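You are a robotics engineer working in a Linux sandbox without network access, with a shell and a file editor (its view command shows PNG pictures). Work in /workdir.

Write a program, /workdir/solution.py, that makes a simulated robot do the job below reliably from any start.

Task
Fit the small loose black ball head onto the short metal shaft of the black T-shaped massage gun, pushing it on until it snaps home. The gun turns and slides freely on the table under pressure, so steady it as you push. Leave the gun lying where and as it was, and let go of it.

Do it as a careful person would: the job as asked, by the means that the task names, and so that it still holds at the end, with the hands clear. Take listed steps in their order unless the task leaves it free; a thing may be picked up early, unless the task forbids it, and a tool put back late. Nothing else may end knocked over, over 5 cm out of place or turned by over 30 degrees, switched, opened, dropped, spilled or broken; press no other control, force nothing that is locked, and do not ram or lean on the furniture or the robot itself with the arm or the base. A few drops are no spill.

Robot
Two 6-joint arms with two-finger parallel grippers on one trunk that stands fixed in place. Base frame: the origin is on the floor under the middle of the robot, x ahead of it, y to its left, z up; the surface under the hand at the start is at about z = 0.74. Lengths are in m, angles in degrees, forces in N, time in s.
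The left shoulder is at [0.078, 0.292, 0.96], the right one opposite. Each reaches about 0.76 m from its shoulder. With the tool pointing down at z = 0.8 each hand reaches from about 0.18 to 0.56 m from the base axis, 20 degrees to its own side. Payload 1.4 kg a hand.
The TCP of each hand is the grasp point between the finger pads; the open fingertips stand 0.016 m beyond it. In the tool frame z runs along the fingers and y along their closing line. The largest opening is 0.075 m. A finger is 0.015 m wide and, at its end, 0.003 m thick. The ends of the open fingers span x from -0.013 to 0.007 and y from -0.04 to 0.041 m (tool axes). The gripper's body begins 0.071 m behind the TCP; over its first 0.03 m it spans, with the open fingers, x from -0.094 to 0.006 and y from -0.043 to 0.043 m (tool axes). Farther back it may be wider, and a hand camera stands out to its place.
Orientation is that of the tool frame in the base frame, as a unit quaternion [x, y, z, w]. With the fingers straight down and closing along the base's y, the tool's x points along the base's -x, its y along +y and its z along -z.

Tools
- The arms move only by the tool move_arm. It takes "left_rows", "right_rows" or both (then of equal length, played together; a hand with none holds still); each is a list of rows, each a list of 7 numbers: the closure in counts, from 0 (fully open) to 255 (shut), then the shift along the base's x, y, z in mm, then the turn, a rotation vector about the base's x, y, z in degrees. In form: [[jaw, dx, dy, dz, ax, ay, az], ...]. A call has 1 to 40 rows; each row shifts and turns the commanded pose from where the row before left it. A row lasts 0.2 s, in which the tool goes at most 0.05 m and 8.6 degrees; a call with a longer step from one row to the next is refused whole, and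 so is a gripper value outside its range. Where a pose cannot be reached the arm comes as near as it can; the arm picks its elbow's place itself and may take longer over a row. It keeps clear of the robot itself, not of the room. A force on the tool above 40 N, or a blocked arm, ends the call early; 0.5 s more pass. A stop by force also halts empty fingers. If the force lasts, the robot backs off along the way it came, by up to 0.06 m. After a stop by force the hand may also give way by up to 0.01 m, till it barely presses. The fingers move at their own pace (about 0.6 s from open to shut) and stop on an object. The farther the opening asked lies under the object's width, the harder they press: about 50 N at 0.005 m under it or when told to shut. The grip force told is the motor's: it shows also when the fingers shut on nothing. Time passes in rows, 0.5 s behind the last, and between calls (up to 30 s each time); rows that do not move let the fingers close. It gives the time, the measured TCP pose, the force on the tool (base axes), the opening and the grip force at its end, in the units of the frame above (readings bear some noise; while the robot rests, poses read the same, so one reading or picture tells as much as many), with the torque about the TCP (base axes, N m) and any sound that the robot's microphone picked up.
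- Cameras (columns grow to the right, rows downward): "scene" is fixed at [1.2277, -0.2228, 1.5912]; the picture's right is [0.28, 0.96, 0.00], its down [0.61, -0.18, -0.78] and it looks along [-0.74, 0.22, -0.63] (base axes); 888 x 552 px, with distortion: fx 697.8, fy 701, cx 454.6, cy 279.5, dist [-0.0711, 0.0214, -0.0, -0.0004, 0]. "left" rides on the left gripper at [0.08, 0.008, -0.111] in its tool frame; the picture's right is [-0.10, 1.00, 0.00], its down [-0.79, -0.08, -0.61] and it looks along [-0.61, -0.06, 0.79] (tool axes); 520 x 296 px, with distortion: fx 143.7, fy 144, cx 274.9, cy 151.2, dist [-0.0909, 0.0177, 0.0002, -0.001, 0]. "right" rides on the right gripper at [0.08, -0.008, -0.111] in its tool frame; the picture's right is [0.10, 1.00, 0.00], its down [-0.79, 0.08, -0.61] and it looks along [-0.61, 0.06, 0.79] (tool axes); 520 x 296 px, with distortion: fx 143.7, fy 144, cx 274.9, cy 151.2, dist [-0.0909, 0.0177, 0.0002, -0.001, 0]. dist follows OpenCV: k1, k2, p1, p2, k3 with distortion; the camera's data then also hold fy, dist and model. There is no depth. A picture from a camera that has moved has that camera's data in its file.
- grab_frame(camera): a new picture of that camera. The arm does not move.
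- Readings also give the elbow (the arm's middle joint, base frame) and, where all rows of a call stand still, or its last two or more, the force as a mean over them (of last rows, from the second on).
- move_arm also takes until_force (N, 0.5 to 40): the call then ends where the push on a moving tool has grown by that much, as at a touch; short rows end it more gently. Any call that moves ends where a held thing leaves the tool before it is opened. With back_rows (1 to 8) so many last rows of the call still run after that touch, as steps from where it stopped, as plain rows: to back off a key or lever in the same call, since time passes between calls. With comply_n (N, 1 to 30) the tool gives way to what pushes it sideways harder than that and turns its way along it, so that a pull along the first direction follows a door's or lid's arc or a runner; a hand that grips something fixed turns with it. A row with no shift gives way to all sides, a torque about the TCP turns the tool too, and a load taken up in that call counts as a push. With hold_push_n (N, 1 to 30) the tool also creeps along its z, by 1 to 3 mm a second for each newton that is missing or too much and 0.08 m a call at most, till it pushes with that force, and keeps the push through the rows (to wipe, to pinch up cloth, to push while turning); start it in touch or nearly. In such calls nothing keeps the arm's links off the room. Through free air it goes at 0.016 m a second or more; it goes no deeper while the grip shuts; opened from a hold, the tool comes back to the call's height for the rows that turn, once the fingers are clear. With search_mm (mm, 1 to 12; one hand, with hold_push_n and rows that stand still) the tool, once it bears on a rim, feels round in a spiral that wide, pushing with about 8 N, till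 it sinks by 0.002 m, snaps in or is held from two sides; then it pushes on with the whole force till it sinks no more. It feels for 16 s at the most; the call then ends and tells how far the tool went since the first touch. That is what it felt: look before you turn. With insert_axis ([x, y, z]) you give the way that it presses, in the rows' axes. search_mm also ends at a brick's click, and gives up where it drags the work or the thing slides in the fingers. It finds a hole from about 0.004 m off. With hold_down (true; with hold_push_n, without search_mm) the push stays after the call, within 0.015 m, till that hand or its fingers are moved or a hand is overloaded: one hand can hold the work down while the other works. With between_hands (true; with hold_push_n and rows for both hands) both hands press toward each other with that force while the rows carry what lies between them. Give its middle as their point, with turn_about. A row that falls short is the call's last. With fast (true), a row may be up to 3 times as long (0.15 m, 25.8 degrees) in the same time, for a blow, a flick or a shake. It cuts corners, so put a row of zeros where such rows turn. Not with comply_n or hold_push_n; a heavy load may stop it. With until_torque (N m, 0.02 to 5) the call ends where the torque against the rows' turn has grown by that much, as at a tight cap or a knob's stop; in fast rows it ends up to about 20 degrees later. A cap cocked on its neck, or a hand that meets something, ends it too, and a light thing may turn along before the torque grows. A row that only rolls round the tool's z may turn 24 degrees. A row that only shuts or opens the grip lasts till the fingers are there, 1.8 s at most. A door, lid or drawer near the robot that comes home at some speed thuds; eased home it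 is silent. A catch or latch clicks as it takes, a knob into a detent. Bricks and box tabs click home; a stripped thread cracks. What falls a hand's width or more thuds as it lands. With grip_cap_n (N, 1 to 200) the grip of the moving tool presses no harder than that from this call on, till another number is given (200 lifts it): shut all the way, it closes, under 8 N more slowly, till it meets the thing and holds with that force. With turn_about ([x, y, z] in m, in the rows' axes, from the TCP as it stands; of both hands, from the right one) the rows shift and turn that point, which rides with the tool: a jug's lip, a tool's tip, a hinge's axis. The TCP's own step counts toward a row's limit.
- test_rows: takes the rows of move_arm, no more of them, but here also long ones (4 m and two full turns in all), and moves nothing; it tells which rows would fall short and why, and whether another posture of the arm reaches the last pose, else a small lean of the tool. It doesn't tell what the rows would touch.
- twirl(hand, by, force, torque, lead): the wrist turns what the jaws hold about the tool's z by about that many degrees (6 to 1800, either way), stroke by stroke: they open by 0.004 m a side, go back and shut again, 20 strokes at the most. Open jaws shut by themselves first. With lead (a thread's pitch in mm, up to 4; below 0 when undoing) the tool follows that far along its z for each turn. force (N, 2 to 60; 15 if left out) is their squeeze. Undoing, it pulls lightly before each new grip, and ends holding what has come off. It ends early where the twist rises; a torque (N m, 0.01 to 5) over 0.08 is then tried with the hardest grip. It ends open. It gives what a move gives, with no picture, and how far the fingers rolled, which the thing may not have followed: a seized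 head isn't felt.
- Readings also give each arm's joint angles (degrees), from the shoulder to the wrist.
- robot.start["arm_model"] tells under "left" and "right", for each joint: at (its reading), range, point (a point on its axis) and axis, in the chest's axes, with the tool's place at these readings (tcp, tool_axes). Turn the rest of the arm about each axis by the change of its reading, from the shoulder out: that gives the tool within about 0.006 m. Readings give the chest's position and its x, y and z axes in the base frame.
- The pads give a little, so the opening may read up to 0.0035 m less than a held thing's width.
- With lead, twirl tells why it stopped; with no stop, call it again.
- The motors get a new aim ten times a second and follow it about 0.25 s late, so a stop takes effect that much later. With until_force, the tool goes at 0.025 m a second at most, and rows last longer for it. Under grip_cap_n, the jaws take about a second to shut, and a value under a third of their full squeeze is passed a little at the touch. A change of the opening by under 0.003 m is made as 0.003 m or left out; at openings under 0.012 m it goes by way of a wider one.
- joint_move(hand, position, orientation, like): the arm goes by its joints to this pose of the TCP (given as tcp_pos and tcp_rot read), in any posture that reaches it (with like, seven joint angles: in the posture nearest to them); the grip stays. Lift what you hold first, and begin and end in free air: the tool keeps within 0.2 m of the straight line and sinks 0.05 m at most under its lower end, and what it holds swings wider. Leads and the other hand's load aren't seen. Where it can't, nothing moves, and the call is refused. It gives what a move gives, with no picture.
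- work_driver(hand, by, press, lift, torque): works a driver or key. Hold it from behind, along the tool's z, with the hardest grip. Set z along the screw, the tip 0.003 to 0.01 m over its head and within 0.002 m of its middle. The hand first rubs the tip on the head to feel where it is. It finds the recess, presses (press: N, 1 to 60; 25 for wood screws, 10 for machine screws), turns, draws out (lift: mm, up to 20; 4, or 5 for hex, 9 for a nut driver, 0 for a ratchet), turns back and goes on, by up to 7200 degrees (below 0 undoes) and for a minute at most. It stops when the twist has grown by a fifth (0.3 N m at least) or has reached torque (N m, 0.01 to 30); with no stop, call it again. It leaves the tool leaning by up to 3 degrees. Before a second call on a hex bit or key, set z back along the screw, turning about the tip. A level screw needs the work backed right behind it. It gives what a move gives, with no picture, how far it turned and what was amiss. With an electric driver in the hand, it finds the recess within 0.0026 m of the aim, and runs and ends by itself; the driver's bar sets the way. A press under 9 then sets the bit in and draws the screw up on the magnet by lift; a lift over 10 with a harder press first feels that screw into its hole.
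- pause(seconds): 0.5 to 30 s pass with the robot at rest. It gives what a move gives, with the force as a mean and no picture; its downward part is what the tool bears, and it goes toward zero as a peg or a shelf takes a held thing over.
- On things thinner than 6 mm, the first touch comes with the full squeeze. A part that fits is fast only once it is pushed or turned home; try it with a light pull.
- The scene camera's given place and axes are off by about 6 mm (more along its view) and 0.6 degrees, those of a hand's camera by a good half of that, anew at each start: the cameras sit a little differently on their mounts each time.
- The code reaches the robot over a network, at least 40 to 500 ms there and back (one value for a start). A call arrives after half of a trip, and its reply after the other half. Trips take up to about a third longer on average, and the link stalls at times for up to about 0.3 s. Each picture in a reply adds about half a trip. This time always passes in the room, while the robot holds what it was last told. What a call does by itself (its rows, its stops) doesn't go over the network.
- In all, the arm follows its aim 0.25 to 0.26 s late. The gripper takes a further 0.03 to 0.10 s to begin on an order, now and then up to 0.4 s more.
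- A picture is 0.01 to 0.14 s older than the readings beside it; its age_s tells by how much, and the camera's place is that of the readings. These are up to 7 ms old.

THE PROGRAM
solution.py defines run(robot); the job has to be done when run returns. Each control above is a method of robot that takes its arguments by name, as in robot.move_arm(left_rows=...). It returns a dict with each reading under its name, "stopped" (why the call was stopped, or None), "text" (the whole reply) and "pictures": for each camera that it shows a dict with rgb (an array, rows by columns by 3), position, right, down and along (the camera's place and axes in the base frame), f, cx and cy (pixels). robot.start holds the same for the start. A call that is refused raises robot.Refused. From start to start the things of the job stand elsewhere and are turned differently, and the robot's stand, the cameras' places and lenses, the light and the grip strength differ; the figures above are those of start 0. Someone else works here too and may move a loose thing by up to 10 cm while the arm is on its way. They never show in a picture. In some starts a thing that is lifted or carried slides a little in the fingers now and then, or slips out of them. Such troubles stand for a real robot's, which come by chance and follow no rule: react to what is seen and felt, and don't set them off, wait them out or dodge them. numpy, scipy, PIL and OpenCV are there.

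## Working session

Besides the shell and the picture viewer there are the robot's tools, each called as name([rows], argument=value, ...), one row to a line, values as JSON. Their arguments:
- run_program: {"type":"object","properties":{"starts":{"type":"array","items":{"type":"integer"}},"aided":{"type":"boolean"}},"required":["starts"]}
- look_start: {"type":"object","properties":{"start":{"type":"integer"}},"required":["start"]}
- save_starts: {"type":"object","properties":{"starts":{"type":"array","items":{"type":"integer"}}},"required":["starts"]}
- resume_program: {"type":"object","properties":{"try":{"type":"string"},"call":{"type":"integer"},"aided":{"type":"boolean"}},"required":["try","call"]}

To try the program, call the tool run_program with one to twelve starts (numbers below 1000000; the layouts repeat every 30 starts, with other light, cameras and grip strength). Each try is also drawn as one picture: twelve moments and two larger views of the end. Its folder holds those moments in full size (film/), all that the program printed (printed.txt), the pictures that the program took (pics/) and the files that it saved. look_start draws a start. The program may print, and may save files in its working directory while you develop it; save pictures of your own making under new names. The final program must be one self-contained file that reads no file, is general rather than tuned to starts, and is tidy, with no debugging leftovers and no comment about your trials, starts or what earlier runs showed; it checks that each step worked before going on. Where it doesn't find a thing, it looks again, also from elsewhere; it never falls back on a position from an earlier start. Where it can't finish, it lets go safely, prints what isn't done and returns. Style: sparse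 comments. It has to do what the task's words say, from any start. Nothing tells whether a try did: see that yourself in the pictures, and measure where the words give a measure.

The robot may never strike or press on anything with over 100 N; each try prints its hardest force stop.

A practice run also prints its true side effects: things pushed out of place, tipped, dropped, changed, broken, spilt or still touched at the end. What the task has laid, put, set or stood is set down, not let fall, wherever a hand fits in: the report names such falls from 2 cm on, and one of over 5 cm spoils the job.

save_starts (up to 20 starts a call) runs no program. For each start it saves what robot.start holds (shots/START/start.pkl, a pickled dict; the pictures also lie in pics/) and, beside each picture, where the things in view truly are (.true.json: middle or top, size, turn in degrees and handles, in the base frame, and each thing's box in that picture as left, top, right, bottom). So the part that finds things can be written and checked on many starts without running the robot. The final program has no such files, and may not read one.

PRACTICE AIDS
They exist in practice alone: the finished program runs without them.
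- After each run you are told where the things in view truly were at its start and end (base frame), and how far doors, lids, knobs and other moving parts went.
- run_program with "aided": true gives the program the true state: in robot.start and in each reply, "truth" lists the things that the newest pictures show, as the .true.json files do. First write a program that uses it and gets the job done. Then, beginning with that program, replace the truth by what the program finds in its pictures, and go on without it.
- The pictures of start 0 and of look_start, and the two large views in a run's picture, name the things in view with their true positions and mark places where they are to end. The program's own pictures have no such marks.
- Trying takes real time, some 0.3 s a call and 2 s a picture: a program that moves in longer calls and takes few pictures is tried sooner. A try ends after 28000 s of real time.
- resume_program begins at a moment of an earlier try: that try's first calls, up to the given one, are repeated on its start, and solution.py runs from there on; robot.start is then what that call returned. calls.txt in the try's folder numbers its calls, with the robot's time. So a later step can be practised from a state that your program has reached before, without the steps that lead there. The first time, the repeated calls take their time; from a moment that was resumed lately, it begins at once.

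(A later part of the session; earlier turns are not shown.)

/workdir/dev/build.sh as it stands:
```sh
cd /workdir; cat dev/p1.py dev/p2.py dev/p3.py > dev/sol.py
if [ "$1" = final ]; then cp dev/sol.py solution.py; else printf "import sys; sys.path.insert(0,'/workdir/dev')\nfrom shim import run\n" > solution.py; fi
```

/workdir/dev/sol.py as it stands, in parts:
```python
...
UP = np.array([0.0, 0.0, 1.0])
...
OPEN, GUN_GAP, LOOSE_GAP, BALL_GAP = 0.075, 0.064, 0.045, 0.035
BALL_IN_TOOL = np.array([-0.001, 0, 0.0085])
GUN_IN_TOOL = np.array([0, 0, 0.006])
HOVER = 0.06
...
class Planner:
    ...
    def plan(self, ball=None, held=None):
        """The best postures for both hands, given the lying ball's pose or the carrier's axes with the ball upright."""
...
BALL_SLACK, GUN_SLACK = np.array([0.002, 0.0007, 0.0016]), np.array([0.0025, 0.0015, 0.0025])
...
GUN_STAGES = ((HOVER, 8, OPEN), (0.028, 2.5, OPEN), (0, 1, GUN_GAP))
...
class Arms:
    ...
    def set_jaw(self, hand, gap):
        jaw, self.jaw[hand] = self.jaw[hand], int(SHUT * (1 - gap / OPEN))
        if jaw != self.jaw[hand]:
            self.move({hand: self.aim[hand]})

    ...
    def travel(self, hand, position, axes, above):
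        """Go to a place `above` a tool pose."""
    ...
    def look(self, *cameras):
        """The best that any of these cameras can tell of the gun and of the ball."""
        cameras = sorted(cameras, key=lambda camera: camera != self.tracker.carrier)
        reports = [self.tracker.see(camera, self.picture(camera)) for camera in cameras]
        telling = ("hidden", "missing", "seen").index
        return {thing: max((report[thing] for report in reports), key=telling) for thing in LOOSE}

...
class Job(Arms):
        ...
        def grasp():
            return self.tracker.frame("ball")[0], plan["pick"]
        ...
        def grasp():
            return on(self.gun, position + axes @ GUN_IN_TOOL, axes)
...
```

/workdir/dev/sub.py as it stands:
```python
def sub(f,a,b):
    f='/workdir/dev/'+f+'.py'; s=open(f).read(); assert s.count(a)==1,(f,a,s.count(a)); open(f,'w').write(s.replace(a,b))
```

run_program(starts=[168,198,228,189], aided=true)

```text
start 168: the program ran to its end; ended at 101 s after 84 calls; force stops 0; side effects: none; picture: runs/078_start168/film.png
truly, at the start (base frame, m): massage gun middle [0.547, 0.091, 0.76], turned 128.0 degrees; ball head middle [0.47, -0.06, 0.755], turned -90.0 degrees; flask cup middle [0.658, -0.315, 0.972], turned -70.0 degrees; mate cup middle [0.658, -0.217, 0.788], turned -90.0 degrees; vacuum flask middle [0.658, -0.315, 0.857], turned -70.0 degrees
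truly, at the end (base frame, m): massage gun middle [0.499, 0.043, 0.76], turned 127.0 degrees; ball head middle [0.416, 0.075, 0.761], turned -173.0 degrees; flat side panel middle [0.715, 0.269, 0.74], its own corners [[0.609, 0.327, 0.74], [0.607, 0.215, 0.74], [0.822, 0.211, 0.74], [0.824, 0.323, 0.74]], 100% lying open; phone middle [0.747, -0.07, 0.79], turned -130.0 degrees; mate cup middle [0.658, -0.217, 0.788], turned -90.0 degrees; flat side panel middle [0.776, 0.261, 0.741], its own corners [[0.672, 0.323, 0.741], [0.665, 0.212, 0.741], [0.88, 0.198, 0.74], [0.887, 0.31, 0.74]], 100% lying open; loose steel tube middle [0.829, 0.053, 0.745], turned -90.0 degrees; vacuum flask middle [0.658, -0.315, 0.857], turned -70.0 degrees; loose steel tube middle [0.841, 0.028, 0.745], turned -92.0 degrees; flask cup middle [0.658, -0.315, 0.972], turned -70.0 degrees; carton lid middle [0.833, -0.138, 0.795], turned to -0.0 degrees (shut 0.0, open 170.0); green carton middle [0.833, -0.138, 0.767], turned -130.0 degrees; inner tier side panel middle [0.666, 0.556, 0.85], its own corners [[0.65, 0.61, 0.758], [0.682, 0.502, 0.758], [0.682, 0.502, 0.942], [0.65, 0.61, 0.942]], 5% lying open; loose steel tube middle [0.87, 0.04, 0.745], turned -92.0 degrees; loose steel tube middle [0.875, 0.008, 0.745], turned -92.0 degrees; panel sleeve middle [0.666, 0.556, 0.748], turned -164.0 degrees
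truly, parts that move: carton lid turns from 0 (shut) to 170 (open) degrees: -0 at the start, -0 to -0 on the way, -0 at the end

start 198: the program ran to its end; ended at 173 s after 146 calls; force stops 0; side effects: none; picture: runs/078_start198/film.png
truly, at the start (base frame, m): massage gun middle [0.547, 0.091, 0.76], turned 128.0 degrees; ball head middle [0.47, -0.06, 0.755], turned -90.0 degrees
truly, at the end (base frame, m): massage gun middle [0.548, 0.089, 0.76], turned 127.0 degrees; ball head middle [0.465, 0.119, 0.761], turned 159.0 degrees; mate cup middle [0.658, -0.217, 0.788], turned -90.0 degrees; phone middle [0.747, -0.07, 0.79], turned -130.0 degrees; flat side panel middle [0.715, 0.269, 0.74], its own corners [[0.609, 0.327, 0.74], [0.607, 0.215, 0.74], [0.822, 0.211, 0.74], [0.824, 0.323, 0.74]], 100% lying open; vacuum flask middle [0.658, -0.315, 0.857], turned -70.0 degrees; flat side panel middle [0.776, 0.261, 0.741], its own corners [[0.672, 0.323, 0.741], [0.665, 0.212, 0.741], [0.88, 0.198, 0.74], [0.887, 0.31, 0.74]], 100% lying open; flask cup middle [0.658, -0.315, 0.972], turned -70.0 degrees; carton lid middle [0.833, -0.138, 0.795], turned to -0.0 degrees (shut 0.0, open 170.0); green carton middle [0.833, -0.138, 0.767], turned -130.0 degrees; loose steel tube middle [0.829, 0.053, 0.745], turned -90.0 degrees; loose steel tube middle [0.841, 0.028, 0.745], turned -92.0 degrees; loose steel tube middle [0.875, 0.008, 0.745], turned -92.0 degrees; loose steel tube middle [0.87, 0.04, 0.745], turned -92.0 degrees; black case middle [0.795, -0.316, 0.767], turned -130.0 degrees; inner tier side panel middle [0.666, 0.556, 0.85], its own corners [[0.65, 0.61, 0.758], [0.682, 0.502, 0.758], [0.682, 0.502,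 0.942], [0.65, 0.61, 0.942]], 5% lying open
truly, parts that move: carton lid turns from 0 (shut) to 170 (open) degrees: -0 at the start, -0 to -0 on the way, -0 at the end

start 228: the program ran to its end; ended at 105 s after 77 calls; force stops 0; side effects: none; picture: runs/078_start228/film.png
truly, at the start (base frame, m): massage gun middle [0.547, 0.091, 0.76], turned 128.0 degrees; ball head middle [0.47, -0.06, 0.755], turned -90.0 degrees; flat side panel middle [0.715, 0.269, 0.74], its own corners [[0.609, 0.327, 0.74], [0.607, 0.215, 0.74], [0.822, 0.211, 0.74], [0.824, 0.323, 0.74]], 100% lying open
truly, at the end (base frame, m): massage gun middle [0.547, 0.091, 0.76], turned 129.0 degrees; ball head middle [0.464, 0.119, 0.761], turned 164.0 degrees; mate cup middle [0.658, -0.217, 0.788], turned -90.0 degrees; phone middle [0.747, -0.07, 0.79], turned -130.0 degrees; flat side panel middle [0.715, 0.269, 0.74], its own corners [[0.609, 0.327, 0.74], [0.607, 0.215, 0.74], [0.822, 0.211, 0.74], [0.824, 0.323, 0.74]], 100% lying open; vacuum flask middle [0.658, -0.315, 0.857], turned -70.0 degrees; flat side panel middle [0.776, 0.261, 0.741], its own corners [[0.672, 0.323, 0.741], [0.665, 0.212, 0.741], [0.88, 0.198, 0.74], [0.887, 0.31, 0.74]], 100% lying open; flask cup middle [0.658, -0.315, 0.972], turned -70.0 degrees; carton lid middle [0.833, -0.138, 0.795], turned to -0.0 degrees (shut 0.0, open 170.0); green carton middle [0.833, -0.138, 0.767], turned -130.0 degrees; loose steel tube middle [0.829, 0.053, 0.745], turned -90.0 degrees; loose steel tube middle [0.841, 0.028, 0.745], turned -92.0 degrees; loose steel tube middle [0.875, 0.008, 0.745], turned -92.0 degrees; loose steel tube middle [0.87, 0.04, 0.745], turned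 -92.0 degrees; pen middle [0.65, -0.41, 0.745], turned -30.0 degrees; black case middle [0.795, -0.316, 0.767], turned -130.0 degrees
truly, parts that move: carton lid turns from 0 (shut) to 170 (open) degrees: -0 at the start, -0 to -0 on the way, -0 at the end

start 189: the program ran to its end; ended at 130 s after 120 calls; force stops 0; side effects: none; picture: runs/078_start189/film.png
truly, at the start (base frame, m): massage gun middle [0.475, 0.121, 0.76], turned -110.0 degrees; ball head middle [0.42, -0.06, 0.755], turned -90.0 degrees; flat side panel middle [0.665, 0.269, 0.74], its own corners [[0.559, 0.327, 0.74], [0.557, 0.215, 0.74], [0.772, 0.211, 0.74], [0.774, 0.323, 0.74]], 100% lying open; inner tier steel tube middle [0.617, 0.552, 0.951], turned -164.0 degrees; panel sleeve middle [0.616, 0.556, 0.951], turned -164.0 degrees; inner tier side panel middle [0.616, 0.556, 0.85], its own corners [[0.6, 0.61, 0.758], [0.632, 0.502, 0.758], [0.632, 0.502, 0.942], [0.6, 0.61, 0.942]], 5% lying open; flat side panel middle [0.726, 0.261, 0.741], its own corners [[0.622, 0.323, 0.741], [0.615, 0.212, 0.741], [0.83, 0.198, 0.74], [0.837, 0.31, 0.74]], 100% lying open; panel sleeve middle [0.616, 0.556, 0.748], turned -164.0 degrees; flask cup middle [0.608, -0.315, 0.972], turned -70.0 degrees; mate cup middle [0.608, -0.217, 0.788], turned -90.0 degrees; vacuum flask middle [0.608, -0.315, 0.857], turned -70.0 degrees
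truly, at the end (base frame, m): massage gun middle [0.467, 0.114, 0.76], turned -107.0 degrees; ball head middle [0.491, 0.029, 0.761], turned -96.0 degrees; mate cup middle [0.608, -0.217, 0.788], turned -90.0 degrees; flat side panel middle [0.665, 0.269, 0.74], its own corners [[0.559, 0.327, 0.74], [0.557, 0.215, 0.74], [0.772, 0.211, 0.74], [0.774, 0.323, 0.74]], 100% lying open; phone middle [0.697, -0.07, 0.79], turned -130.0 degrees; flat side panel middle [0.726, 0.261, 0.741], its own corners [[0.622, 0.323, 0.741], [0.615, 0.212, 0.741], [0.83, 0.198, 0.74], [0.837, 0.31, 0.74]], 100% lying open; vacuum flask middle [0.608, -0.315, 0.857], turned -70.0 degrees; carton lid middle [0.783, -0.138, 0.795], turned to -0.0 degrees (shut 0.0, open 170.0); green carton middle [0.783, -0.138, 0.767], turned -130.0 degrees; flask cup middle [0.608, -0.315, 0.972], turned -70.0 degrees; loose steel tube middle [0.779, 0.053, 0.745], turned -90.0 degrees; loose steel tube middle [0.791, 0.028, 0.745], turned -92.0 degrees; black case middle [0.745, -0.316, 0.767], turned -130.0 degrees; loose steel tube middle [0.825, 0.008, 0.745], turned -92.0 degrees; loose steel tube middle [0.82, 0.04, 0.745], turned -92.0 degrees; instruction leaflet middle [0.846, -0.236, 0.794], its own corners [[0.881, -0.109, 0.804], [0.728, -0.294, 0.806], [0.813, -0.363, 0.8], [0.963, -0.178, 0.779]], 100% lying open
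truly, parts that move: carton lid turns from 0 (shut) to 170 (open) degrees: -0 at the start, -0 to -0 on the way, -0 at the end
```

```bash
cd /workdir; cat /tmp/f.sh; for r in 168 198 228 189; do echo == $r; bash /tmp/f.sh 078_start$r; done; grep -v '^L' runs/078_start198/log.txt | cut -c1-170 | head -150
```

```text
awk '/^# (plan|roll|draw|suppose|put_ball|fetch|regrip|give| no plan)|^## trouble in (take|fit|leave|fetch)/{print} /^# press 3 5|^# fit_ball|^# release_ball/{getline n; print $0, substr(n,1,10), substr(n,index(n,"true"))} /!!/{print substr($0,1,12), substr($0,index($0,"!!"),120)}' runs/$1/log.txt | cut -c1-150
== 168
# fetch_ball
# plan 3.18 carrier left hold [-60.8 -53.8] 96/45/6 pick 20/-30/0 slide[-128  -24   60] 1.9s
# plan 1.91 carrier left hold [-60.8 -38.2] 95/40/6 pick 20/-28/1  0.2s
# plan 1.89 carrier left hold [-61.7 -39.1] 98/30/14 pick 20/-28/1 slide[  0   0 -40] 0.5s
# fit_ball    55  78. true[ 49.6 -12.6  51. ] t3 
   66  86.6  !!', {'heard': 'snap'})
# release_ball    70  89. true[28.5 -0.1  0. ] t1 
== 198
# fetch_ball
# plan 2.99 carrier left hold [-60.8 -38.2] 95/40/6 pick 20/-30/0 slide[-125  -23   60] 1.8s
# plan 1.78 carrier left hold [-60.8 -38.2] 95/40/6 pick 20/-28/-0  0.1s
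# fit_ball    74 106. true[ 104.7   38.    79. ] t15 
# press 3 5    96 126. true[28.  -0.6  2. ] t7 
# regrip_ball
  130 157.0  !!', {'heard': 'snap'})
# release_ball   132 161. true[ 28.    0.8   0. ] t1 
== 228
# fetch_ball
# plan 2.99 carrier left hold [-60.8 -38.2] 95/40/6 pick 20/-30/0 slide[-124  -23   60] 1.9s
# plan 1.82 carrier left hold [-60.8 -38.2] 95/40/6 pick 20/-28/1  0.2s
# fit_ball    45  73. true[ 104.1   37.2   81. ] t10 
   59  88.8  !!', {'heard': 'snap'})
# release_ball    63  92. true[ 28.7   0.1   0. ] t1 
== 189
# fetch_ball
# plan 1.92 carrier right hold [-94.5  -0.8] 182/15/8 pick 110/-30/0  0.4s
# plan 2.04 carrier right hold [-94.5  -0.8] 182/15/8 pick 111/-27/2  0.3s
   !! touch  !! touch left True
# fit_ball    59  76. true[ 65.    0.5  50. ] t1 
# press 3 5    85 100. true[ 27.3   0.5   1. ] t5 
# regrip_ball
  107 117.9  !!', {'heard': 'snap'})
# release_ball   109 121. true[ 28.3   0.8   0. ] t1 
# survey
    1   7.7 move l7 p[  358.9   299.   1028.9] F[ 0.8 -1.3  1.2] g75.1 true[-117.6  106.6   -6. ] t0 
    2  10.1 move r9 p[ 360.2 -298.8 1027.6] F[ 3.   1.2  1.4] g75.1 true[-117.6  106.6   -6. ] t0 
# take_both
# fetch_ball
# locate gun
# locate ball
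# plan 2.99 carrier left hold [-60.8 -38.2] 95/40/6 pick 20/-30/0 slide[-125  -23   60] 1.8s
# close_in left ball [-1.   0.   8.5] [ 2.   0.7  1.6]
    8  20.1 move l25 p[474.5 -61.2 826.1] F[-2.4  6.3  0.4] g75.1 true[-117.6  106.6   -6. ] t0 
   10  22.1 move l5 p[479.4 -61.7 821.7] F[-4.8  7.3  0.9] g75.1 true[-117.6  106.6   -6. ] t0 
   12  24.4 move l6 p[480.  -61.7 794.5] F[-0.1  0.1  2. ] g75.1 true[-117.6  106.6   -6. ] t0 
   13  25.8 move l4 p[478.6 -59.1 790.1] F[-1.2  2.   1.5] g75.1 true[-117.6  106.6   -6. ] t0 
   15  27.9 move l5 p[478.1 -58.5 772.5] F[-1.1  0.8  1.7] g75.1 true[-117.6  106.6   -6. ] t0 
   17  29.4 move l1 p[478.  -58.4 770.9] F[ 0.5 -1.2  1. ] g55.1 true[-117.6  106.6   -6. ] t0 
   18  30.8 move l4 p[476.9 -58.  764.7] F[-0.7  0.1  0.7] g55.1 true[-117.6  106.6   -6. ] t0 
   20  32.6 move l4 p[478.8 -58.  763.7] F[-1.4  1.   1. ] g55.1 true[-117.6  106.6   -6. ] t0 
   22  34.0 move l1 p[479.4 -57.3 763. ] F[-1.6  1.   0.7] g46.1 true[-117.6  106.6   -6. ] t0 
   24  35.8 move l4 p[480.3 -59.2 763. ] F[-0.7  0.2  0.9] g46.1 true[-117.6  106.6   -6. ] t0 
   25  37.2 move l4 p[479.9 -58.4 762.6] F[-0.4  0.1  0.8] g46.1 true[-117.6  106.6   -6. ] t0 
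   26  38.6 move l4 p[479.4 -57.3 761.3] F[ 0.8 -1.6  0.5] g46.1 true[-117.6  106.6   -6. ] t0 
   28  40.5 move l4 p[479.5 -57.3 761.1] F[-3.1  3.7  1.4] g46.1 true[-117.6  106.6   -6. ] t0 
   30  42.3 move l4 p[479.5 -58.5 761.5] F[-2.7  3.9  1.3] g46.1 true[-117.6  106.6   -6. ] t0 
   31  43.7 move l4 p[478.8 -57.5 761.9] F[-3.6  4.8  1.3] g46.1 true[-117.6  106.6   -6. ] t0 
   33  45.5 move l4 p[479.9 -58.5 760.3] F[-0.6  0.1  0.3] g46.1 true[-117.6  106.6   -6. ] t0 
   34  47.0 move l4 p[478.1 -57.  760.3] F[-1.4  2.   0.3] g46.1 true[-117.6  106.6   -6. ] t0 
   35  48.4 move l4 p[478.2 -56.7 760.4] F[-3.5  5.1  1.3] g46.1 true[-117.6  106.6   -6. ] t0 
   36  49.8 move l4 p[478.4 -56.9 760.7] F[-2.4  2.9  0. ] g46.1 true[-117.6  106.6   -6. ] t0 
   37  51.2 move l4 p[480.1 -58.8 763.7] F[-2.8  3.9  1.3] g46.1 true[-117.6  106.6   -6. ] t0 
   38  52.6 move l4 p[479.4 -58.1 761.9] F[-0.8  1.1  0.7] g46.1 true[-117.6  106.6   -6. ] t0 
   39  54.0 move l4 p[479.4 -58.1 761.9] F[-0.7  1.2  0.5] g46.1 true[-117.6  106.6   -6. ] t0 
   40  55.4 move l4 p[478.3 -56.7 761.2] F[-1.8  2.4  0.8] g46.1 true[-117.6  106.6   -6. ] t0 
   42  57.2 move l4 p[478.9 -58.1 762.3] F[-0.6  0.5  0.3] g46.1 true[-117.6  106.6   -6. ] t0 
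   44  59.0 move l4 p[480.2 -60.  763. ] F[-0.2  0.2  0.5] g46.1 true[-117.6  106.6   -6. ] t0 
   45  60.4 move l4 p[478.9 -59.6 761.9] F[-0.9  1.7  1.1] g46.1 true[-117.6  106.6   -6. ] t0 
   46  61.8 move l4 p[477.5 -57.2 760.8] F[-2.4  3.5  1. ] g46.1 true[-117.6  106.6   -6. ] t0 
   47  63.2 move l4 p[478.  -57.4 761. ] F[-1.6  2.8  0.9] g46.1 true[-117.6  106.6   -6. ] t0 
   48  64.8 move l4 p[478.9 -59.7 762.2] F[-1.8  3.5  0.8] g46.1 true[-117.6  106.6   -6. ] t0 
   49  66.2 move l4 p[478.  -58.8 761.7] F[-1.1  1.5  0.7] g46.1 true[-117.6  106.6   -6. ] t0 
   51  68.0 move l4 p[478.6 -59.2 762.2] F[ 0.6 -1.   0.3] g46.1 true[-117.6  106.6   -6. ] t0 
   52  69.4 move l4 p[478.6 -59.1 762.2] F[ 0.2  0.2  0.3] g46.1 true[-117.6  106.6   -6. ] t0 
   53  70.8 move l4 p[478.1 -59.3 761.8] F[ 1.2 -2.1  0.5] g46.1 true[-117.6  106.6   -6. ] t0 
   54  72.2 move l4 p[476.8 -57.9 760.4] F[ 0.9 -0.6 -0.2] g46.1 true[-117.6  106.6   -6. ] t0 
   55  73.6 move l4 p[476.7 -57.7 760.4] F[-0.7  2.  -0.2] g46.1 true[-117.6  106.6   -6. ] t0 
   56  75.0 move l4 p[478.1 -58.6 763. ] F[-1.7  2.7  0.7] g46.1 true[-117.6  106.6   -6. ] t0 
   58  76.9 move l1 p[478.3 -58.4 762.5] F[-2.   3.6  0.8] g24.9 true[-116.   105.4   -5. ] t5 
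   59  78.5 move l5 p[476.1 -56.  809.6] F[ 4.3 -6.7 -2.5] g24.9 true[-112.4  105.1   41. ] t6 
# locate gun
# plan 1.78 carrier left hold [-60.8 -38.2] 95/40/6 pick 20/-28/-0  0.1s
# close_in right gun [ 0.  0.  6.] [ 2.5  1.5  2.5]
   62  83.2 move l11 p[ 362.3   44.   804.3] F[ 2.5 -3.  -0.6] g24.9 true[  35.   134.6   37. ] t7 
   63  87.2 move r17 p[ 562.1   64.2  828.5] F[-12.8  -8.7   1. ] g75.1 true[  35.   134.6   37. ] t7 
   65  89.8 move r7 p[ 553.1   72.9  789.8] F[-7.1 -5.4  1.1] g75.1 true[  35.   134.6   37. ] t7 
   67  91.3 move r1 p[ 553.1   73.   789.8] F[-7.4 -4.9  1.4] g64.1 true[  35.6  135.4   37. ] t7 
   68  93.2 move r6 p[ 553.6   75.   766.3] F[-1.9 -1.5  2.5] g64.1 true[  35.6  135.4   37. ] t7 
   69  94.6 move r4 p[ 551.5   73.9  760.5] F[ 2.4  1.2  1.5] g64.1 true[  35.6  135.4   37. ] t7 
   72  97.4 move r1 p[ 550.9   74.3  759.4] F[-3.  -2.2  1.6] g37.1 true[  43.7  129.4   37. ] t7 
# slide_gun 0.012
# fit_ball
   74 106.6 move l40 p[ 381.3  151.8  842.9] F[-2.4  1.5  0.5] g24.9 true[ 104.7   38.    79. ] t15 
   75 108.8 move l8 p[ 456.4  136.   814.5] F[-3.   1.8  1.7] g24.9 true[ 46.4 -10.8  52. ] t6 
# bring_ball [ 20.   0.  22.] [ 5.  5.  5.] ['left']
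   79 111.8 move l6 p[ 449.8  127.6  786.9] F[-2.4  0.5  2. ] g24.9 true[ 44.2   0.4  24. ] t6 
# seek_shaft
# bring_ball [ 10.   0.   1.] [ 3.   2.   2.5]
   81 114.0 move l6 p[ 453.8  122.8  764.2] F[-2.8  0.9  1.8] g27.3 true[ 37.9   0.7   1. ] t5 
# bring_ball [ 0.7  0.  -1.5] [ 1.8  1.   1.5]
   85 116.7 move l4 p[ 459.6  116.4  761.8] F[-3.3  0.9  1.3] g27.5 true[29.4  0.1 -1. ] t8 
   86 118.1 move l4 p[ 461.3  117.   762.3] F[-0.6  0.4  1.5] g27.5 true[27.3 -0.8  0. ] t8 
# bring_ball [ 0.7  0.   2.5] [ 1.8  1.   1.5]
   89 120.3 move l4 p[ 461.4  117.9  762.3] F[-2.5 -0.3  0.6] g27.5 true[27.3 -0.8  0. ] t8 
   90 121.7 move l4 p[ 461.3  117.7  765.6] F[-3.4 -0.6  0.8] g27.5 true[28.8 -1.3  3. ] t7 
# press 3 0
   93 124.2 move l5 p[ 461.6  115.8  766. ] F[-4.   1.6  1.2] g27.5 r5 p[ 549.8   75.6  759. ] F[ 4.3  0.8  3.1] g36.8 true[28.8 -1.3  3. ] t7 
# press 3 5
   96 126.7 move l6 p[ 461.2  116.5  764.5] F[-3.3  1.6  5.8] g27.5 r6 p[ 549.6   75.2  758.6] F[ 1.6 -0.9  5.2] g36.8 true[28.  -0.6  2. ] t7 
# press -6 0
   99 129.5 move l7 p[ 459.   119.2  764.4] F[ 2.5 -3.8  1.5] g27.5 r7 p[ 553.9   70.9  758.3] F[-8.3 -2.7  4.4] g36.8 true[28.8 -1.3  2. ] t7 
# press 0 5
  102 132.3 move l6 p[ 461.   118.6  764.3] F[-2.3 -0.2  6.4] g27.5 r6 p[ 550.8   74.8  758.9] F[ 0.7 -0.1  3.6] g36.8 true[28.8 -1.3  2. ] t6 
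# press 0 0
  105 134.8 move l6 p[ 461.1  117.1  765.3] F[-4.   0.   1.5] g27.5 r6 p[ 551.4   74.6  759.7] F[ 1.8  1.1  1.4] g36.8 true[28.8 -1.3  2. ] t6 
# regrip_ball
  108 136.7 move l1 p[ 461.2  117.2  765.3] F[-2.9  0.   1.2] g44.4 true[28.8 -1.3  1. ] t1 
  111 138.8 move l4 p[ 461.7  118.1  764. ] F[-1.   0.   1.2] g44.4 true[28.8 -1.3  1. ] t1 
  113 140.6 move l4 p[ 461.5  117.3  764.1] F[-0.1  0.7  0.9] g44.4 true[28.8 -1.3  1. ] t1 
  115 142.3 move l4 p[ 461.9  116.9  764.1] F[ 0.4  0.4  1. ] g44.4 true[28.8 -1.3  1. ] t1 
  116 143.7 move l4 p[ 461.   116.2  763.7] F[ 1.5  0.6  0.7] g44.4 true[28.8 -1.3  1. ] t1 
  118 145.5 move l4 p[ 458.9  115.8  761.6] F[ 1.5  0.8 -0.3] g44.4 true[28.8 -1.3  1. ] t1 
  119 146.9 move l4 p[ 460.4  116.3  763.2] F[-4.2  0.5  1.4] g44.4 true[28.8 -1.3  1. ] t1 
  123 149.3 move l1 p[ 460.9  116.6  763.5] F[-0.4 -0.1  0.7] g27.5 true[28.  -0.6  1. ] t1 
# press 4 5
  124 151.4 move l7 p[ 460.6  115.1  762.5] F[-2.6  2.4  7.1] g27.3 r7 p[ 549.7   75.6  758.5] F[ 0.2 -2.5  5.1] g36.8 true[28.  -0.6  1. ] t1 
# press 7 11
  127 154.4 move l7 p[ 461.1  115.5  761.8] F[-5.5  4.2 11.8] g27.3 r7 p[ 548.6   76.1  757.6] F[ 2.3 -2.4  8.1] g36.8 true[ 27.3   0.    1. ] t1 
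# press 7 17
  130 157.0 move l6 p[ 459.7  116.2  760.3] F[-4.2  4.7 19.2] g27.3 r6 p[ 548.2   75.5  756.5] F[ 3.3 -1.5 10.5] g36.5 true[ 27.3   0.    0. ] t1 ('!!', {'heard': 'snap'}
# press 0 0
  131 160.4 move l14 p[ 460.2  115.6  761.9] F[-1.1  0.2  1.6] g27.3 r14 p[ 552.3   74.8  759.3] F[-2.3 -1.9  1.1] g36.5 true[ 28.    0.8   0. ] t1 
# release_ball
  132 161.4 move l1 p[ 460.2  115.9  761.4] F[-2.1  0.6  1.9] g45.5 true[ 28.    0.8   0. ] t1 
  133 162.8 move l4 p[ 451.7  135.1  797.2] F[ 2.3 -1.6 -2.8] g45.5 true[ 28.    0.8   0. ] t1 
# leave_gun
# slide_gun 0.005
# step_aside left
  136 165.1 move l4 p[ 470.1  194.8  830.4] F[ 1.5  0.1 -1.9] g45.5 true[28.8 -0.5  0. ] t1 
  137 166.1 move r2 p[ 553.4   74.9  759.3] F[ 6.2  2.6  0.9] g36.5 true[28.  -0.8  0. ] t1 
# release_gun
  140 168.1 move r1 p[ 552.6   76.   757.7] F[ 7.2  4.2 -0. ] g63.5 true[28.  -0.1  0. ] t1 
# step_aside left
  141 169.9 move r5 p[ 545.9   70.7  799.5] F[ 2.3  1.9 -1.9] g63.5 true[ 27.9   1.2   0. ] t1 
# clear_hands
# step_aside left
# step_aside right
  142 172.1 move r6 p[507.4 -54.5 832.6] F[ 4.1  3.8  0.7] g63.5 true[ 27.9   1.2   0. ] t1 
# locate gun
GUNS [(1, 0.547, 0.091, 128.0, 0.782), (2, 0.547, 0.091, 128.0, 0.782), (8, 0.547, 0.091, 128.0, 0.782), (10, 0.547, 0.091, 128.0, 0.782), (12, 0.547, 0.091, 128.0, 0.782
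BALLZ [0.746, 0.776]
END 146 172.1 (array([ 27.9,   1.2,   0. ]), 1)
```

```bash
cd /workdir; grep -n -A200 '^# close_in left gun' runs/078_start189/log.txt | cut -c1-200 | head -42; echo ...; tail -32 runs/078_start189/log.txt | cut -c1-200;  grep GUNS runs/078_start189/log.txt | tr ')' '\n' | awk -F, '{k=$3 $4 $5; if(k!=p) print; p=k}' | tr '\n' ' '
```

```text
39:# close_in left gun [ 0.  0.  6.] [ 2.5  1.5  2.5]
40-   27  38.7 move l17 p[ 525.4  154.4  832.1] F[-3.6  1.3  0.4] g75.1 true[145.2 -40.2  43. ] t1 
41-L  28 left  sh c4 g89/94 l68/86 est[147.  -39.9  42.5] true[145.2 -40.2  43. ] tilt1/1 dg[-7.   1.2  0.1]-0.1 db[-8.  -0.2 -0.8]
42-   29  41.0 move l7 p[ 535.6  146.6  795. ] F[-4.6  2.2  0.9] g75.1 true[145.2 -40.2  43. ] t1 
43-L  30 left  sh c0 g64/73 l50/50 est[146.9 -39.9  42.6] true[145.2 -40.2  43. ] tilt1/1 dg[-6.9  1.2  0.1]-0.0 db[-7.9 -0.1 -0.7]
44-   31  42.3 move l1 p[ 537.1  146.2  794.9] F[-3.4  1.3  0.8] g63.9 true[145.2 -40.2  43. ] t1 
45-   32  44.1 move l6 p[ 535.7  146.7  774.9] F[-0.2  0.5  3.2] g63.9 true[145.2 -40.2  43. ] t1 
46-   33  45.5 move l4 p[ 536.8  148.3  772.2] F[ 1.6 -0.4  3.7] g63.9 true[145.2 -40.2  43. ] t1 
47-   34  46.9 move l4 p[ 537.2  148.6  770.5] F[ 5.1 -0.6  3.5] g63.9 true[145.2 -40.2  43. ] t1 
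48-   35  48.3 move l4 p[ 537.   148.4  770.4] F[ 5.2 -0.2  4.3] g63.9 true[145.2 -40.2  43. ] t1 
49-   36  49.7 move l4 p[ 536.8  148.3  770.3] F[ 4.2  0.5  4.8] g63.9 true[145.2 -40.2  43. ] t1 
50-   37  51.1 move l4 p[ 536.7  148.2  770.4] F[ 5.3  0.7  5.2] g63.9 true[145.2 -40.2  44. ] t1 
51-   38  52.5 move l4 p[ 536.7  147.8  770.3] F[ 3.9  1.1  5.5] g63.9 true[145.2 -40.2  44. ] t1 
52-   39  53.9 move l4 p[ 536.5  147.7  770.2] F[ 1.9  2.2  4.9] g63.9 true[145.2 -40.2  44. ] t1 
53-L  40 left  sh c1 g38/49 est[146.4 -39.7  43.4] true[145.2 -40.2  44. ] tilt1/1 dg[-7.   1.2  0.1]-0.1 db[-7.6  0.3 -0.8]
54-   41  55.7 move l4 p[ 536.4  147.5  770.3] F[ 6.4  1.1  5.4] g63.9 true[145.2 -40.2  44. ] t1 
55-   42  57.1 move l4 p[ 536.2  147.3  770.3] F[ 4.8  1.9  6.6] g63.9 true[145.2 -40.2  44. ] t1 
56-   !! touch left True
57-   43  58.0 move l1 p[ 534.7  146.5  770.8] F[ 6.   1.2  2.9] g63.9 true[143.9 -39.6  44. ] t1 
58-   44  59.4 move l4 p[ 526.2  144.4  769.2] F[-2.6  3.3  4.2] g63.9 true[138.5 -45.   44. ] t1 
59-   45  60.8 move l4 p[ 526.4  144.8  769. ] F[-2.   1.2  2.8] g63.9 true[138.5 -45.   44. ] t1 
60-   46  62.1 move l4 p[ 526.2  146.6  769. ] F[-3.8  0.9  1.5] g63.9 true[138.5 -45.   44. ] t1 
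61-   47  63.5 move l4 p[ 524.9  147.5  769.6] F[-2.1  0.2  0.6] g63.9 true[138.5 -45.   44. ] t1 
62-   48  64.9 move l4 p[ 528.1  147.9  770.1] F[-1.6 -0.   0.1] g63.9 true[138.5 -45.   44. ] t1 
63-   49  66.3 move l4 p[ 533.3  148.1  773.1] F[-3.4  0.3  0.6] g63.9 true[138.5 -45.   44. ] t1 
64-L  50 left  sh c7 g39/43 est[142.3 -47.   45.1] true[138.5 -45.   44. ] tilt1/1 dg[-4.8  3.8 -0.2]0.5 db[-7.6  0.2 -0. ]
65-   51  68.1 move l4 p[ 530.2  147.7  768.2] F[ 6.5 -0.9  0.2] g63.9 true[138.5 -45.   44. ] t1 
66-   52  69.4 move l4 p[ 524.4  149.5  767.3] F[-1.   0.7 -0. ] g63.9 true[138.2 -44.   44. ] t1 
67-   53  70.8 move l4 p[ 524.4  149.6  768.2] F[-4.8  1.5 -0.1] g63.9 true[138.2 -44.   45. ] t1 
68-   54  72.2 move l4 p[ 527.1  148.   769.3] F[ 2.  -0.3 -0.3] g63.9 true[138.2 -44.   45. ] t1 
69-L  55 left  sh c0 g37/46 est[140.  -46.3  45.1] true[138.2 -44.   45. ] tilt1/1 dg[-5.6  1.8 -0.2]0.3 db[-8.5  0.5 -0.9]
70-L  56 scene ss c1 g27/29 b19/19 est[139.3 -44.1  44.8] true[138.2 -44.   45. ] tilt1/1 dg[-7.4  1.2  0. ]0.0 db[-8.5  0.5 -0.8]
71-   57  74.4 move l1 p[ 526.8  148.   769.3] F[ 0.4  0.3  0.4] g42.2 true[138.2 -44.   45. ] t1 
72-L  58 left  sh c0 g25/30 est[139.4 -44.   44.6] true[138.2 -44.   45. ] tilt1/1 dg[-7.3  1.3  0.1]-0.0 db[-8.5  0.5 -0.7]
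73-# slide_gun 0.012
74-# fit_ball
75-   59  76.5 move r6 p[ 476.5    5.3  818.1] F[-5.4 -1.7  0.7] g25.2 true[ 65.    0.5  50. ] t1 
76-L  60 right ss c1 g35/63 b50/50 est[ 65.3   1.1  49.5] true[ 65.    0.5  50. ] tilt1/1 dg[-7.3  1.1  0.1]0.0 db[-7.7  1.1 -0.1]
77-L  61 left  sh c0 g26/30 est[ 65.3   1.1  49.3] true[ 65.    0.5  50. ] tilt0/1 dg[-7.3  1.1  0.2]-0.0 db[-7.7  1.1 -0.1]
78-L  62 scene ss c2 g31/34 b19/19 est[ 65.8   1.3  48.9] true[ 65.    0.5  50. ] tilt0/1 dg[-7.2  1.   0.8]0.2 db[-7.2  0.7  0.4]
79-# bring_ball [ 20.   0.  22.] [ 5.  5.  5.] ['right']
80-   63  79.3 move r6 p[ 480.6   21.3  792.5] F[-3.8 -2.3  0.9] g25.2 true[ 49.1   0.9  24. ] t2 
...
# press 4 5
  104 115.3 move l6 p[ 525.6  146.5  768.4] F[-3.2  3.2  3.3] g41.8 r6 p[ 486.    42.8  769.3] F[-2.  -4.   6.5] g27.5 true[ 27.3   0.5   1. ] t5 
L 105 right ss c1 g27/59 b44/44 est[27.9 -0.6  3. ] true[ 27.3   0.5   1. ] tilt5/1 dg[-7.4  1.9  0.2]0.4 db[-8.5  1.6  2.4]
L 106 left  sh c1 g24/29 est[27.9 -0.6  3. ] true[ 27.3   0.5   1. ] tilt5/1 dg[-7.6  1.6  0.2]0.4 db[-8.7  1.3  2.3]
# press 7 11
  107 117.9 move l6 p[ 524.5  146.1  767.4] F[ 1.2  3.6  6.8] g41.8 r6 p[ 485.4   42.6  765.8] F[-0.4 -4.9 11.3] g27.5 true[ 28.3   0.8   0. ] t5 ('!!', {'heard': 'snap'})
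# press 0 0
  108 120.1 move l8 p[ 526.3  147.6  769.2] F[-0.2  0.8  0.2] g41.8 r8 p[ 486.1   41.4  769. ] F[ 3.1  1.   1.4] g27.5 true[ 28.3   0.8   0. ] t4 
# release_ball
  109 121.1 move r1 p[ 484.7   39.9  768.1] F[-3.8 -1.9  1.8] g44.5 true[ 28.3   0.8   0. ] t1 
  110 122.5 move r4 p[ 484.6   20.2  802.5] F[ 9.   4.1 -3.5] g44.5 true[ 28.3   0.8   0. ] t1 
L 111 left  sh c0 g24/29 est[ 28.    0.    0.5] true[ 28.3   0.8   0. ] tilt1/1 dg[-6.8  2.7  0.4]0.2 db[-7.4  3.1  1.1]
L 112 right ss c5 g31/59 b90/90 est[28.5 -0.2  0.5] true[ 28.3   0.8   0. ] tilt1/1 dg[-6.7  1.5  0.7]0.2 db[-7.6  1.5  1.5]
# leave_gun
# slide_gun 0.005
# release_gun
  113 124.2 move l1 p[ 525.6  147.8  769. ] F[-0.2  0.  -0. ] g63.9 true[ 28.3   0.8   0. ] t1 
# step_aside right
  114 125.8 move r4 p[480.6 -71.8 794.2] F[ 8.3  2.  -3.3] g44.5 true[ 28.3   0.8   0. ] t1 
  115 127.3 move l5 p[ 522.3  148.7  819.6] F[ 1.3 -0.7 -3.2] g63.9 true[ 28.3   0.8   0. ] t1 
# clear_hands
# step_aside left
  116 128.8 move l4 p[ 489.8  226.5  855. ] F[ 4.6 -1.   0. ] g63.9 true[ 28.3   0.8   0. ] t1 
# step_aside right
# locate gun
L 117 scene ss c1 g76/86 b75/75 est[28.4 -0.1  0.1] true[ 28.3   0.8   0. ] tilt1/1 dg[-7.6  0.9 -0. ]0.2 db[-8.4  0.9  0.1]
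L 118 left  sh c3 g60/68 est[28.4 -0.1  0.1] true[ 28.3   0.8   0. ] tilt1/1 dg[-7.6  1.1  0. ]0.2 db[-8.4  1.2  0.1]
L 119 right ss c1 g19/19 b79/79 est[28.5 -0.1  0.1] true[ 28.3   0.8   0. ] tilt1/1 dg[-7.9  1.1 -0. ]0.1 db[-8.8  1.1  0.1]
L 120 scene ss c0 g75/86 b75/75 est[28.5 -0.1  0.1] true[ 28.3   0.8   0. ] tilt1/1 dg[-8.   1.1 -0.1]0.2 db[-8.8  1.1 -0. ]
GUNS [(1, 0.475, 0.121, -110.0, 0.782), (2, 0.475, 0.121, -110.0, 0.782), (8, 0.475, 0.121, -110.0, 0.782), (10, 0.475, 0.121, -110.0, 0.782), (12, 0.475, 0.121, -110.0, 0.782), (14, 0.475, 0.121, -11
BALLZ [0.746, 0.776]
END 120 128.8 (array([ 28.3,   0.8,   0. ]), 1)
GUNS [(1, 0.475, 0.121, -110.0, 0.782 , (2, 0.475, 0.121, -110.0, 0.782 , (43, 0.474, 0.12, -110.0, 0.782 , (44, 0.468, 0.116, -107.0, 0.782 , (70, 0.468, 0.115, -107.0, 0.782 , (110, 0.467, 0.114, -107.0, 0.782 ] 
```

```bash
cd /workdir/dev; python dbg.py 078_start189 30 40 50 | grep -v search
```

```text
  fit 6 [ 0.483  0.127  0.76   0.016 -0.002 -1.921 -0.001  0.     0.008] 0.1 {'gun': (0.64, 0.73), 'left': (0.5, 0.5)}
30 left {'gun': 'seen', 'ball': 'hidden'} [([0.475, 0.121, 0.76], -110.0), ([0.416, -0.061, 0.804], -90.0)]
  fit 6 [ 0.483  0.127  0.76   0.016 -0.002 -1.921 -0.001  0.     0.008] 0.6 {'gun': (0.38, 0.49)}
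  fit 18 [ 0.483  0.127  0.76   0.016 -0.002 -1.921 -0.001  0.     0.008] 0.6 {'gun': (0.38, 0.49)}
40 left {'gun': 'seen', 'ball': 'hidden'} [([0.475, 0.121, 0.76], -110.0), ([0.416, -0.061, 0.805], -90.0)]
  fit 6 [ 0.481  0.127  0.76   0.015 -0.005 -1.919 -0.001  0.     0.007] 36.7 {'gun': (0.4, 0.43)}
  fit 6 [ 0.477  0.126  0.76   0.019 -0.    -1.859 -0.001  0.     0.007] 6.6 {'gun': (0.39, 0.43)}
50 left {'gun': 'seen', 'ball': 'hidden'} [([0.468, 0.116, 0.76], -107.0), ([0.416, -0.061, 0.805], -90.0)]
```

View /tmp/dbg.png

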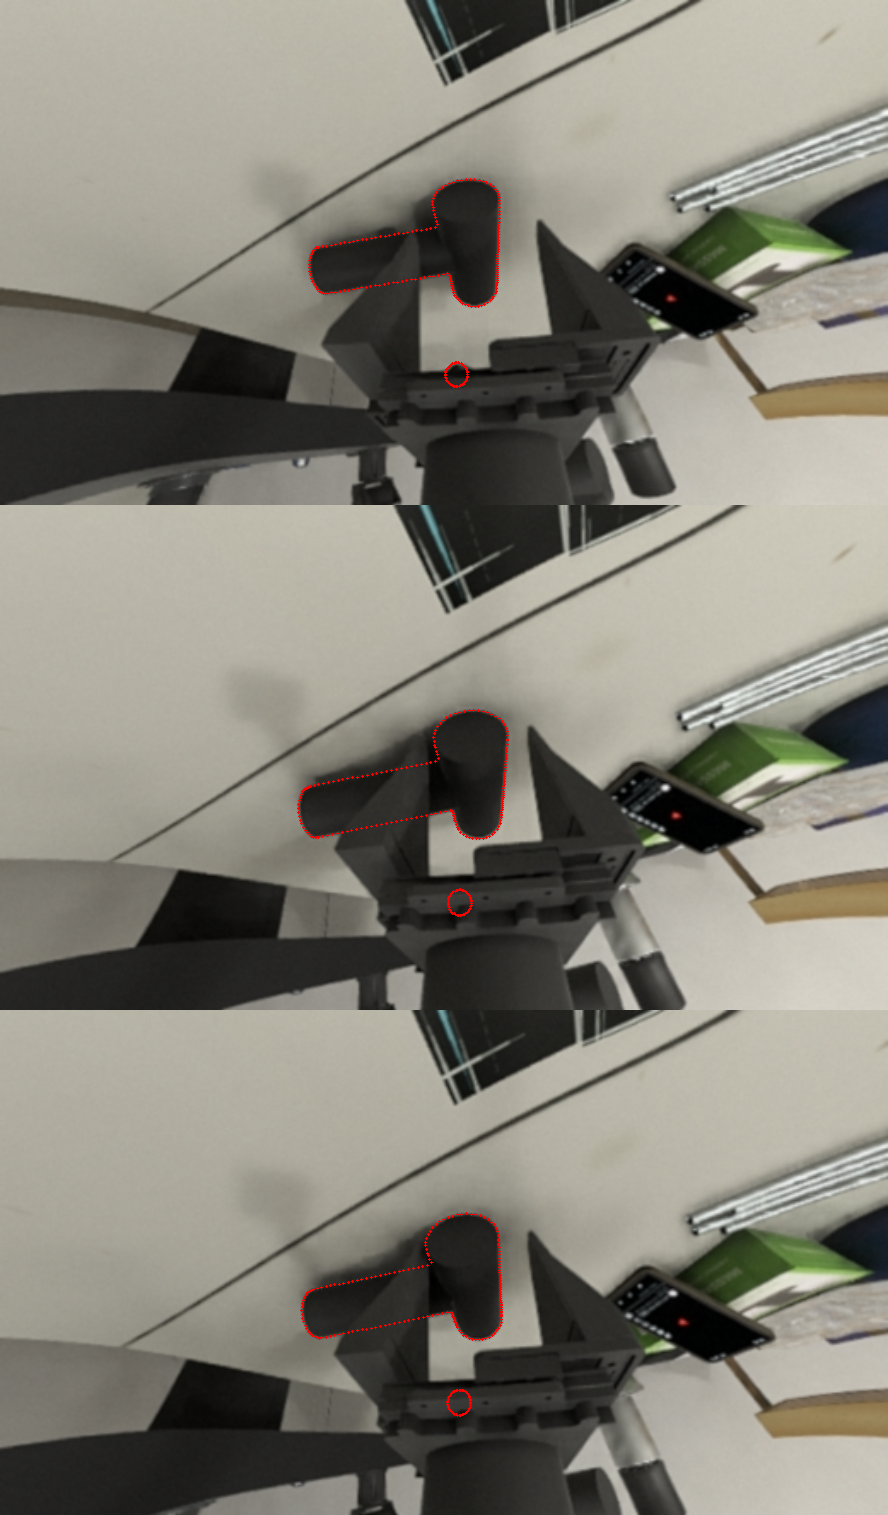

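```bash
cd /workdir/dev; cat > /tmp/e.py <<'EOF'
from sub import sub
sub('p3','''    def close_in(self, hand, thing, point, grasp, slack, stages):
        """Lower an open hand around a loose thing, looking on the way; False if something was moved meanwhile."""
        self.set_jaw(hand, OPEN)
        target, axes = grasp()
        self.travel(hand, target - axes @ point, axes, HOVER * UP)
        for height, wide, gap in stages:
''','''    def hover(self, hand, point, target, axes):
        self.set_jaw(hand, OPEN)
        self.travel(hand, target - axes @ point, axes, HOVER * UP)

    def close_in(self, hand, thing, point, grasp, slack, stages):
        """Lower an open hand around a loose thing, looking on the way; False if something was moved meanwhile."""
        for height, wide, gap in stages:
''')
sub('p3','''            hand = plan["carrier"]
            if self.close_in(''','''            hand = plan["carrier"]
            self.hover(hand, BALL_IN_TOOL, *grasp())
            if self.close_in(''')
sub('p3','''        if not self.close_in(hand, "gun", GUN_IN_TOOL, grasp, GUN_SLACK, GUN_STAGES):
            return None
        self.look("scene")
        lay = self.gun
''','''        self.hover(hand, GUN_IN_TOOL, *grasp())
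        if not self.close_in(hand, "gun", GUN_IN_TOOL, grasp, GUN_SLACK, GUN_STAGES[:-1]):
            return None
        self.look("scene")
        lay = self.gun
        if not self.close_in(hand, "gun", GUN_IN_TOOL, grasp, GUN_SLACK, GUN_STAGES[-1:]):
            return None
''')
EOF
PYTHONPATH=. python /tmp/e.py; cd ..; bash dev/build.sh; cd dev; python kin.py -l 1 35 70 100 130 198 189 200; cat shim.py | head -90; awk 'length>120' sol.py; python -m pyflakes sol.py 2>&1 | head
```

```text
ok 1 n62 path1.5 near37/69 off0 p1.3r H1.1r 1s
ok 35 n60 path2.2 near53/145 off2 p0.4l gun[43 15] H0.7l 1s
ok 70 n69 path2.2 near45/59 off0 p2.8rs gun[75 38] H3.0rs 4s
ok 100 n72 path2.1 near35/81 off0 p2.9rs gun[94 29] H4.0rs p4.0ls 8s
ok 130 n76 path2.2 near41/64 off0 p2.8rs ball[-82  25] p2.7rs H2.8rs 6s
** 198 n128 path3.6 near40/34 off2 p2.7ls gun[68  2] Hinf  pinf  down pinf  pinf  p2.7ls H1.9l 8s
** 189 n86 path2.2 near39/28 off0 p1.7r gun[ 43 -23] H2.9r T:fit_ball/approach:there is no way for the ball t H3.2rs 2s
ok 200 n70 path1.8 near34/49 off0 p1.8rs gun[24 70] H2.2rs 4s
import sys,pickle,time,traceback,os,copy,numpy as np
import sol
from sol import *
np.set_printoptions(precision=1,suppress=True,linewidth=250,sign=' ')
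LOG=open('log.txt','w',buffering=1); EV=[]; GUNS=[]; S={'n':0,'clock':0,'truth':{},'depth':0}
def log(*a): print(*a,file=LOG)
def desc(R):
    hd=(np.degrees(np.arctan2(-R[0,1],R[1,1]))+180)%360
    return f'{hd:.0f}/{np.degrees(np.arcsin(-R[2,0])):.0f}/{np.degrees(np.arcsin(R[2,1])):.0f}'
def truth_of(T):
    g,b=T.get('massage gun'),T.get('ball head')
    if not g or not b: return None
    G=turn(g['yaw']*DEG); t=np.array(g['centre'])+G@[.046,.047,.001]
    return t,G,np.array(b['centre']),b['tilt'],g['tilt']
def line(k,T):
    t=truth_of(T); o=f'est{k.ball_on_gun()*1000}'
    if t:
        f=k.frame('gun'); o+=f' true{(t[2]-t[0])@t[1]*1000} tilt{t[3]}/{t[4]} dg{(f[0]-t[0])*1000}{np.degrees(rotvec(f[1]@t[1].T))[2]:.1f} db{(k.frame("ball")[0]-t[2])*1000}'
    return o
class Proxy:
    Refused=Exception
    def __init__(s,r): s.r=r; s.start=r.start; s.Refused=r.Refused; s.note(r.start)
    def note(s,r):
        for t in r.get('truth') or []: S['truth'][t['name']]=t
        S['clock']=r.get('clock',S['clock'])
    def __getattr__(s,n):
        def f(**k):
            r=getattr(s.r,n)(**k); S['n']+=1; s.note(r)
            if n=='grab_frame' and r.get('heard'): log('      grab !!',r['heard'])
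            t=S['truth'].get('massage gun')
            if t and n!='grab_frame': GUNS.append((S['n'],*t['centre'][:2],t['yaw'],t['foot_top_z'][1]))
            if n!='grab_frame':
                ex={a:v for a,v in r.items() if not a.startswith(('left_tcp','right_tcp','chest')) and not a.endswith(('_force','mean force','_torque','_gap','joint angles','_elbow',"tool's z of")) and a not in('text','clock','truth','pictures') and 'stops so far' not in a and v}
                hs=[h for h in HANDS if h+'_rows' in k or k.get('hand')==h]; t=truth_of(S['truth'])
                log(f"  {S['n']:3d} {S['clock']:5.1f} {n[:4]}",*[f"{h[0]}{len(k.get(h+'_rows',[]))} p{np.array(r[h+'_tcp_pos'])*1000} F{np.array(r.get(h+'_mean force',r[h+'_wrist_force']))} g{r[h+'_finger_gap']*1000:.1f}" for h in hs],f'true{(t[2]-t[0])@t[1]*1000} t{t[3]}' if t else '',('!!',ex) if ex else '')
            return r
        return f
def record(name):
    f=getattr(Tracker,name)
    def g(s,*a):
        top=S['depth']==0; S['depth']+=1
        try: r=f(s,*a)
        finally: S['depth']-=1
        if top:
            if name=='follow': a=({k:v for k,v in a[0].items() if k not in('pictures','text')},)
            EV.append((name,a,dict(S['truth']),S['n'],set(s.gripped)))
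            if name=='touch_table': log('   !! touch',a[0],r)
            if name=='see':
                l=([f[2:] for f in S.pop('fits',[]) if f[0] is s.state]+[(0,{})])[0]; log(f"L {S['n']:3d} {a[0][:5]:5s} {r['gun'][0]}{r['ball'][0]} c{l[0]:.0f}",' '.join(f'{t[0]}{v[0]*100:.0f}/{v[1]*100:.0f}' for t,v in l[1].items()),line(s,S['truth']))
        return r
    setattr(Tracker,name,g)
for n in('follow','see','calibrate','take_ball','seat_ball','lose_ball','settle_gun','loosen','reset','carry_gun','touch_table','unsettle'): record(n)
_fit=Tracker.fit
def fit(s,*a):
    r=_fit(s,*a); S.setdefault('fits',[]).append(r); return r
Tracker.fit=fit
def announce(name):
    f=getattr(Job,name)
    def g(s,*a,**k):
        log('#',name,*[np.round(np.array(x)*1000,1) if isinstance(x,(list,np.ndarray)) and np.ndim(x)==1 and not isinstance(x[0],str) else x for x in a if not callable(x) and not isinstance(x,(dict,tuple)) and not (isinstance(x,list) and isinstance(x[0],tuple)) and np.ndim(x)<2])
        try: return f(s,*a,**k)
        except Trouble as e: log('## trouble in',name,e); raise
    setattr(Job,name,g)
for n in 'survey suppose_toppled regrip_ball seek_shaft fetch_ball take_both fit_ball release_ball release_gun leave_gun bring_ball press locate close_in put_ball_back back_off slide_gun give_up step_aside clear_hands draw_gun_near'.split():
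    if hasattr(Job,n): announce(n)
_plan=Planner.plan
def plan(s,*a,**k):
    t0=time.time(); p=_plan(s,*a,**k)
    if np.isinf(p['cost']): log('#  no plan'); return p
    log(f"# plan {p['cost']:.2f} carrier {p['carrier']} hold {p['hold'][0][:2]*1000} {desc(p['hold'][1])} pick {desc(p['pick'])} {'slide'+str(np.r_[(p['place'][0]+p['place'][1]@GUN_MIDDLE-s.tracker.state[:3])[:2]*1000,rotvec(p['place'][1]@s.tracker.frame('gun')[1].T)[2]/DEG].round().astype(int)) if p['place'] else ''} {time.time()-t0:.1f}s"); return p
Planner.plan=plan
def run(robot):
    try: sol.run(Proxy(robot))
    except Exception: traceback.print_exc(file=LOG); print(traceback.format_exc()[-400:])
    finally:
        b=S['truth'].get('ball head'); log('GUNS',GUNS); b and log('BALLZ',b['foot_top_z'])
        log('END',S['n'],S['clock'],truth_of(S['truth']) and ((lambda t:((t[2]-t[0])@t[1]*1000,t[3]))(truth_of(S['truth']))))
        pickle.dump((robot.start,EV),open('events.pkl','wb'))
_fr=Job.follow_roll
def fr(s):
    l=s.ball_left; _fr(s); b=S['truth'].get('ball head')
    if l is not None: log('# roll',(s.tracker.frame('ball')[0]-l)*1000,'believed tilt',round(np.degrees(np.arccos(s.ball_axes[2,2]))),'true',b and b['tilt'])
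Job.follow_roll=fr
python3.13: No module named pyflakes
```

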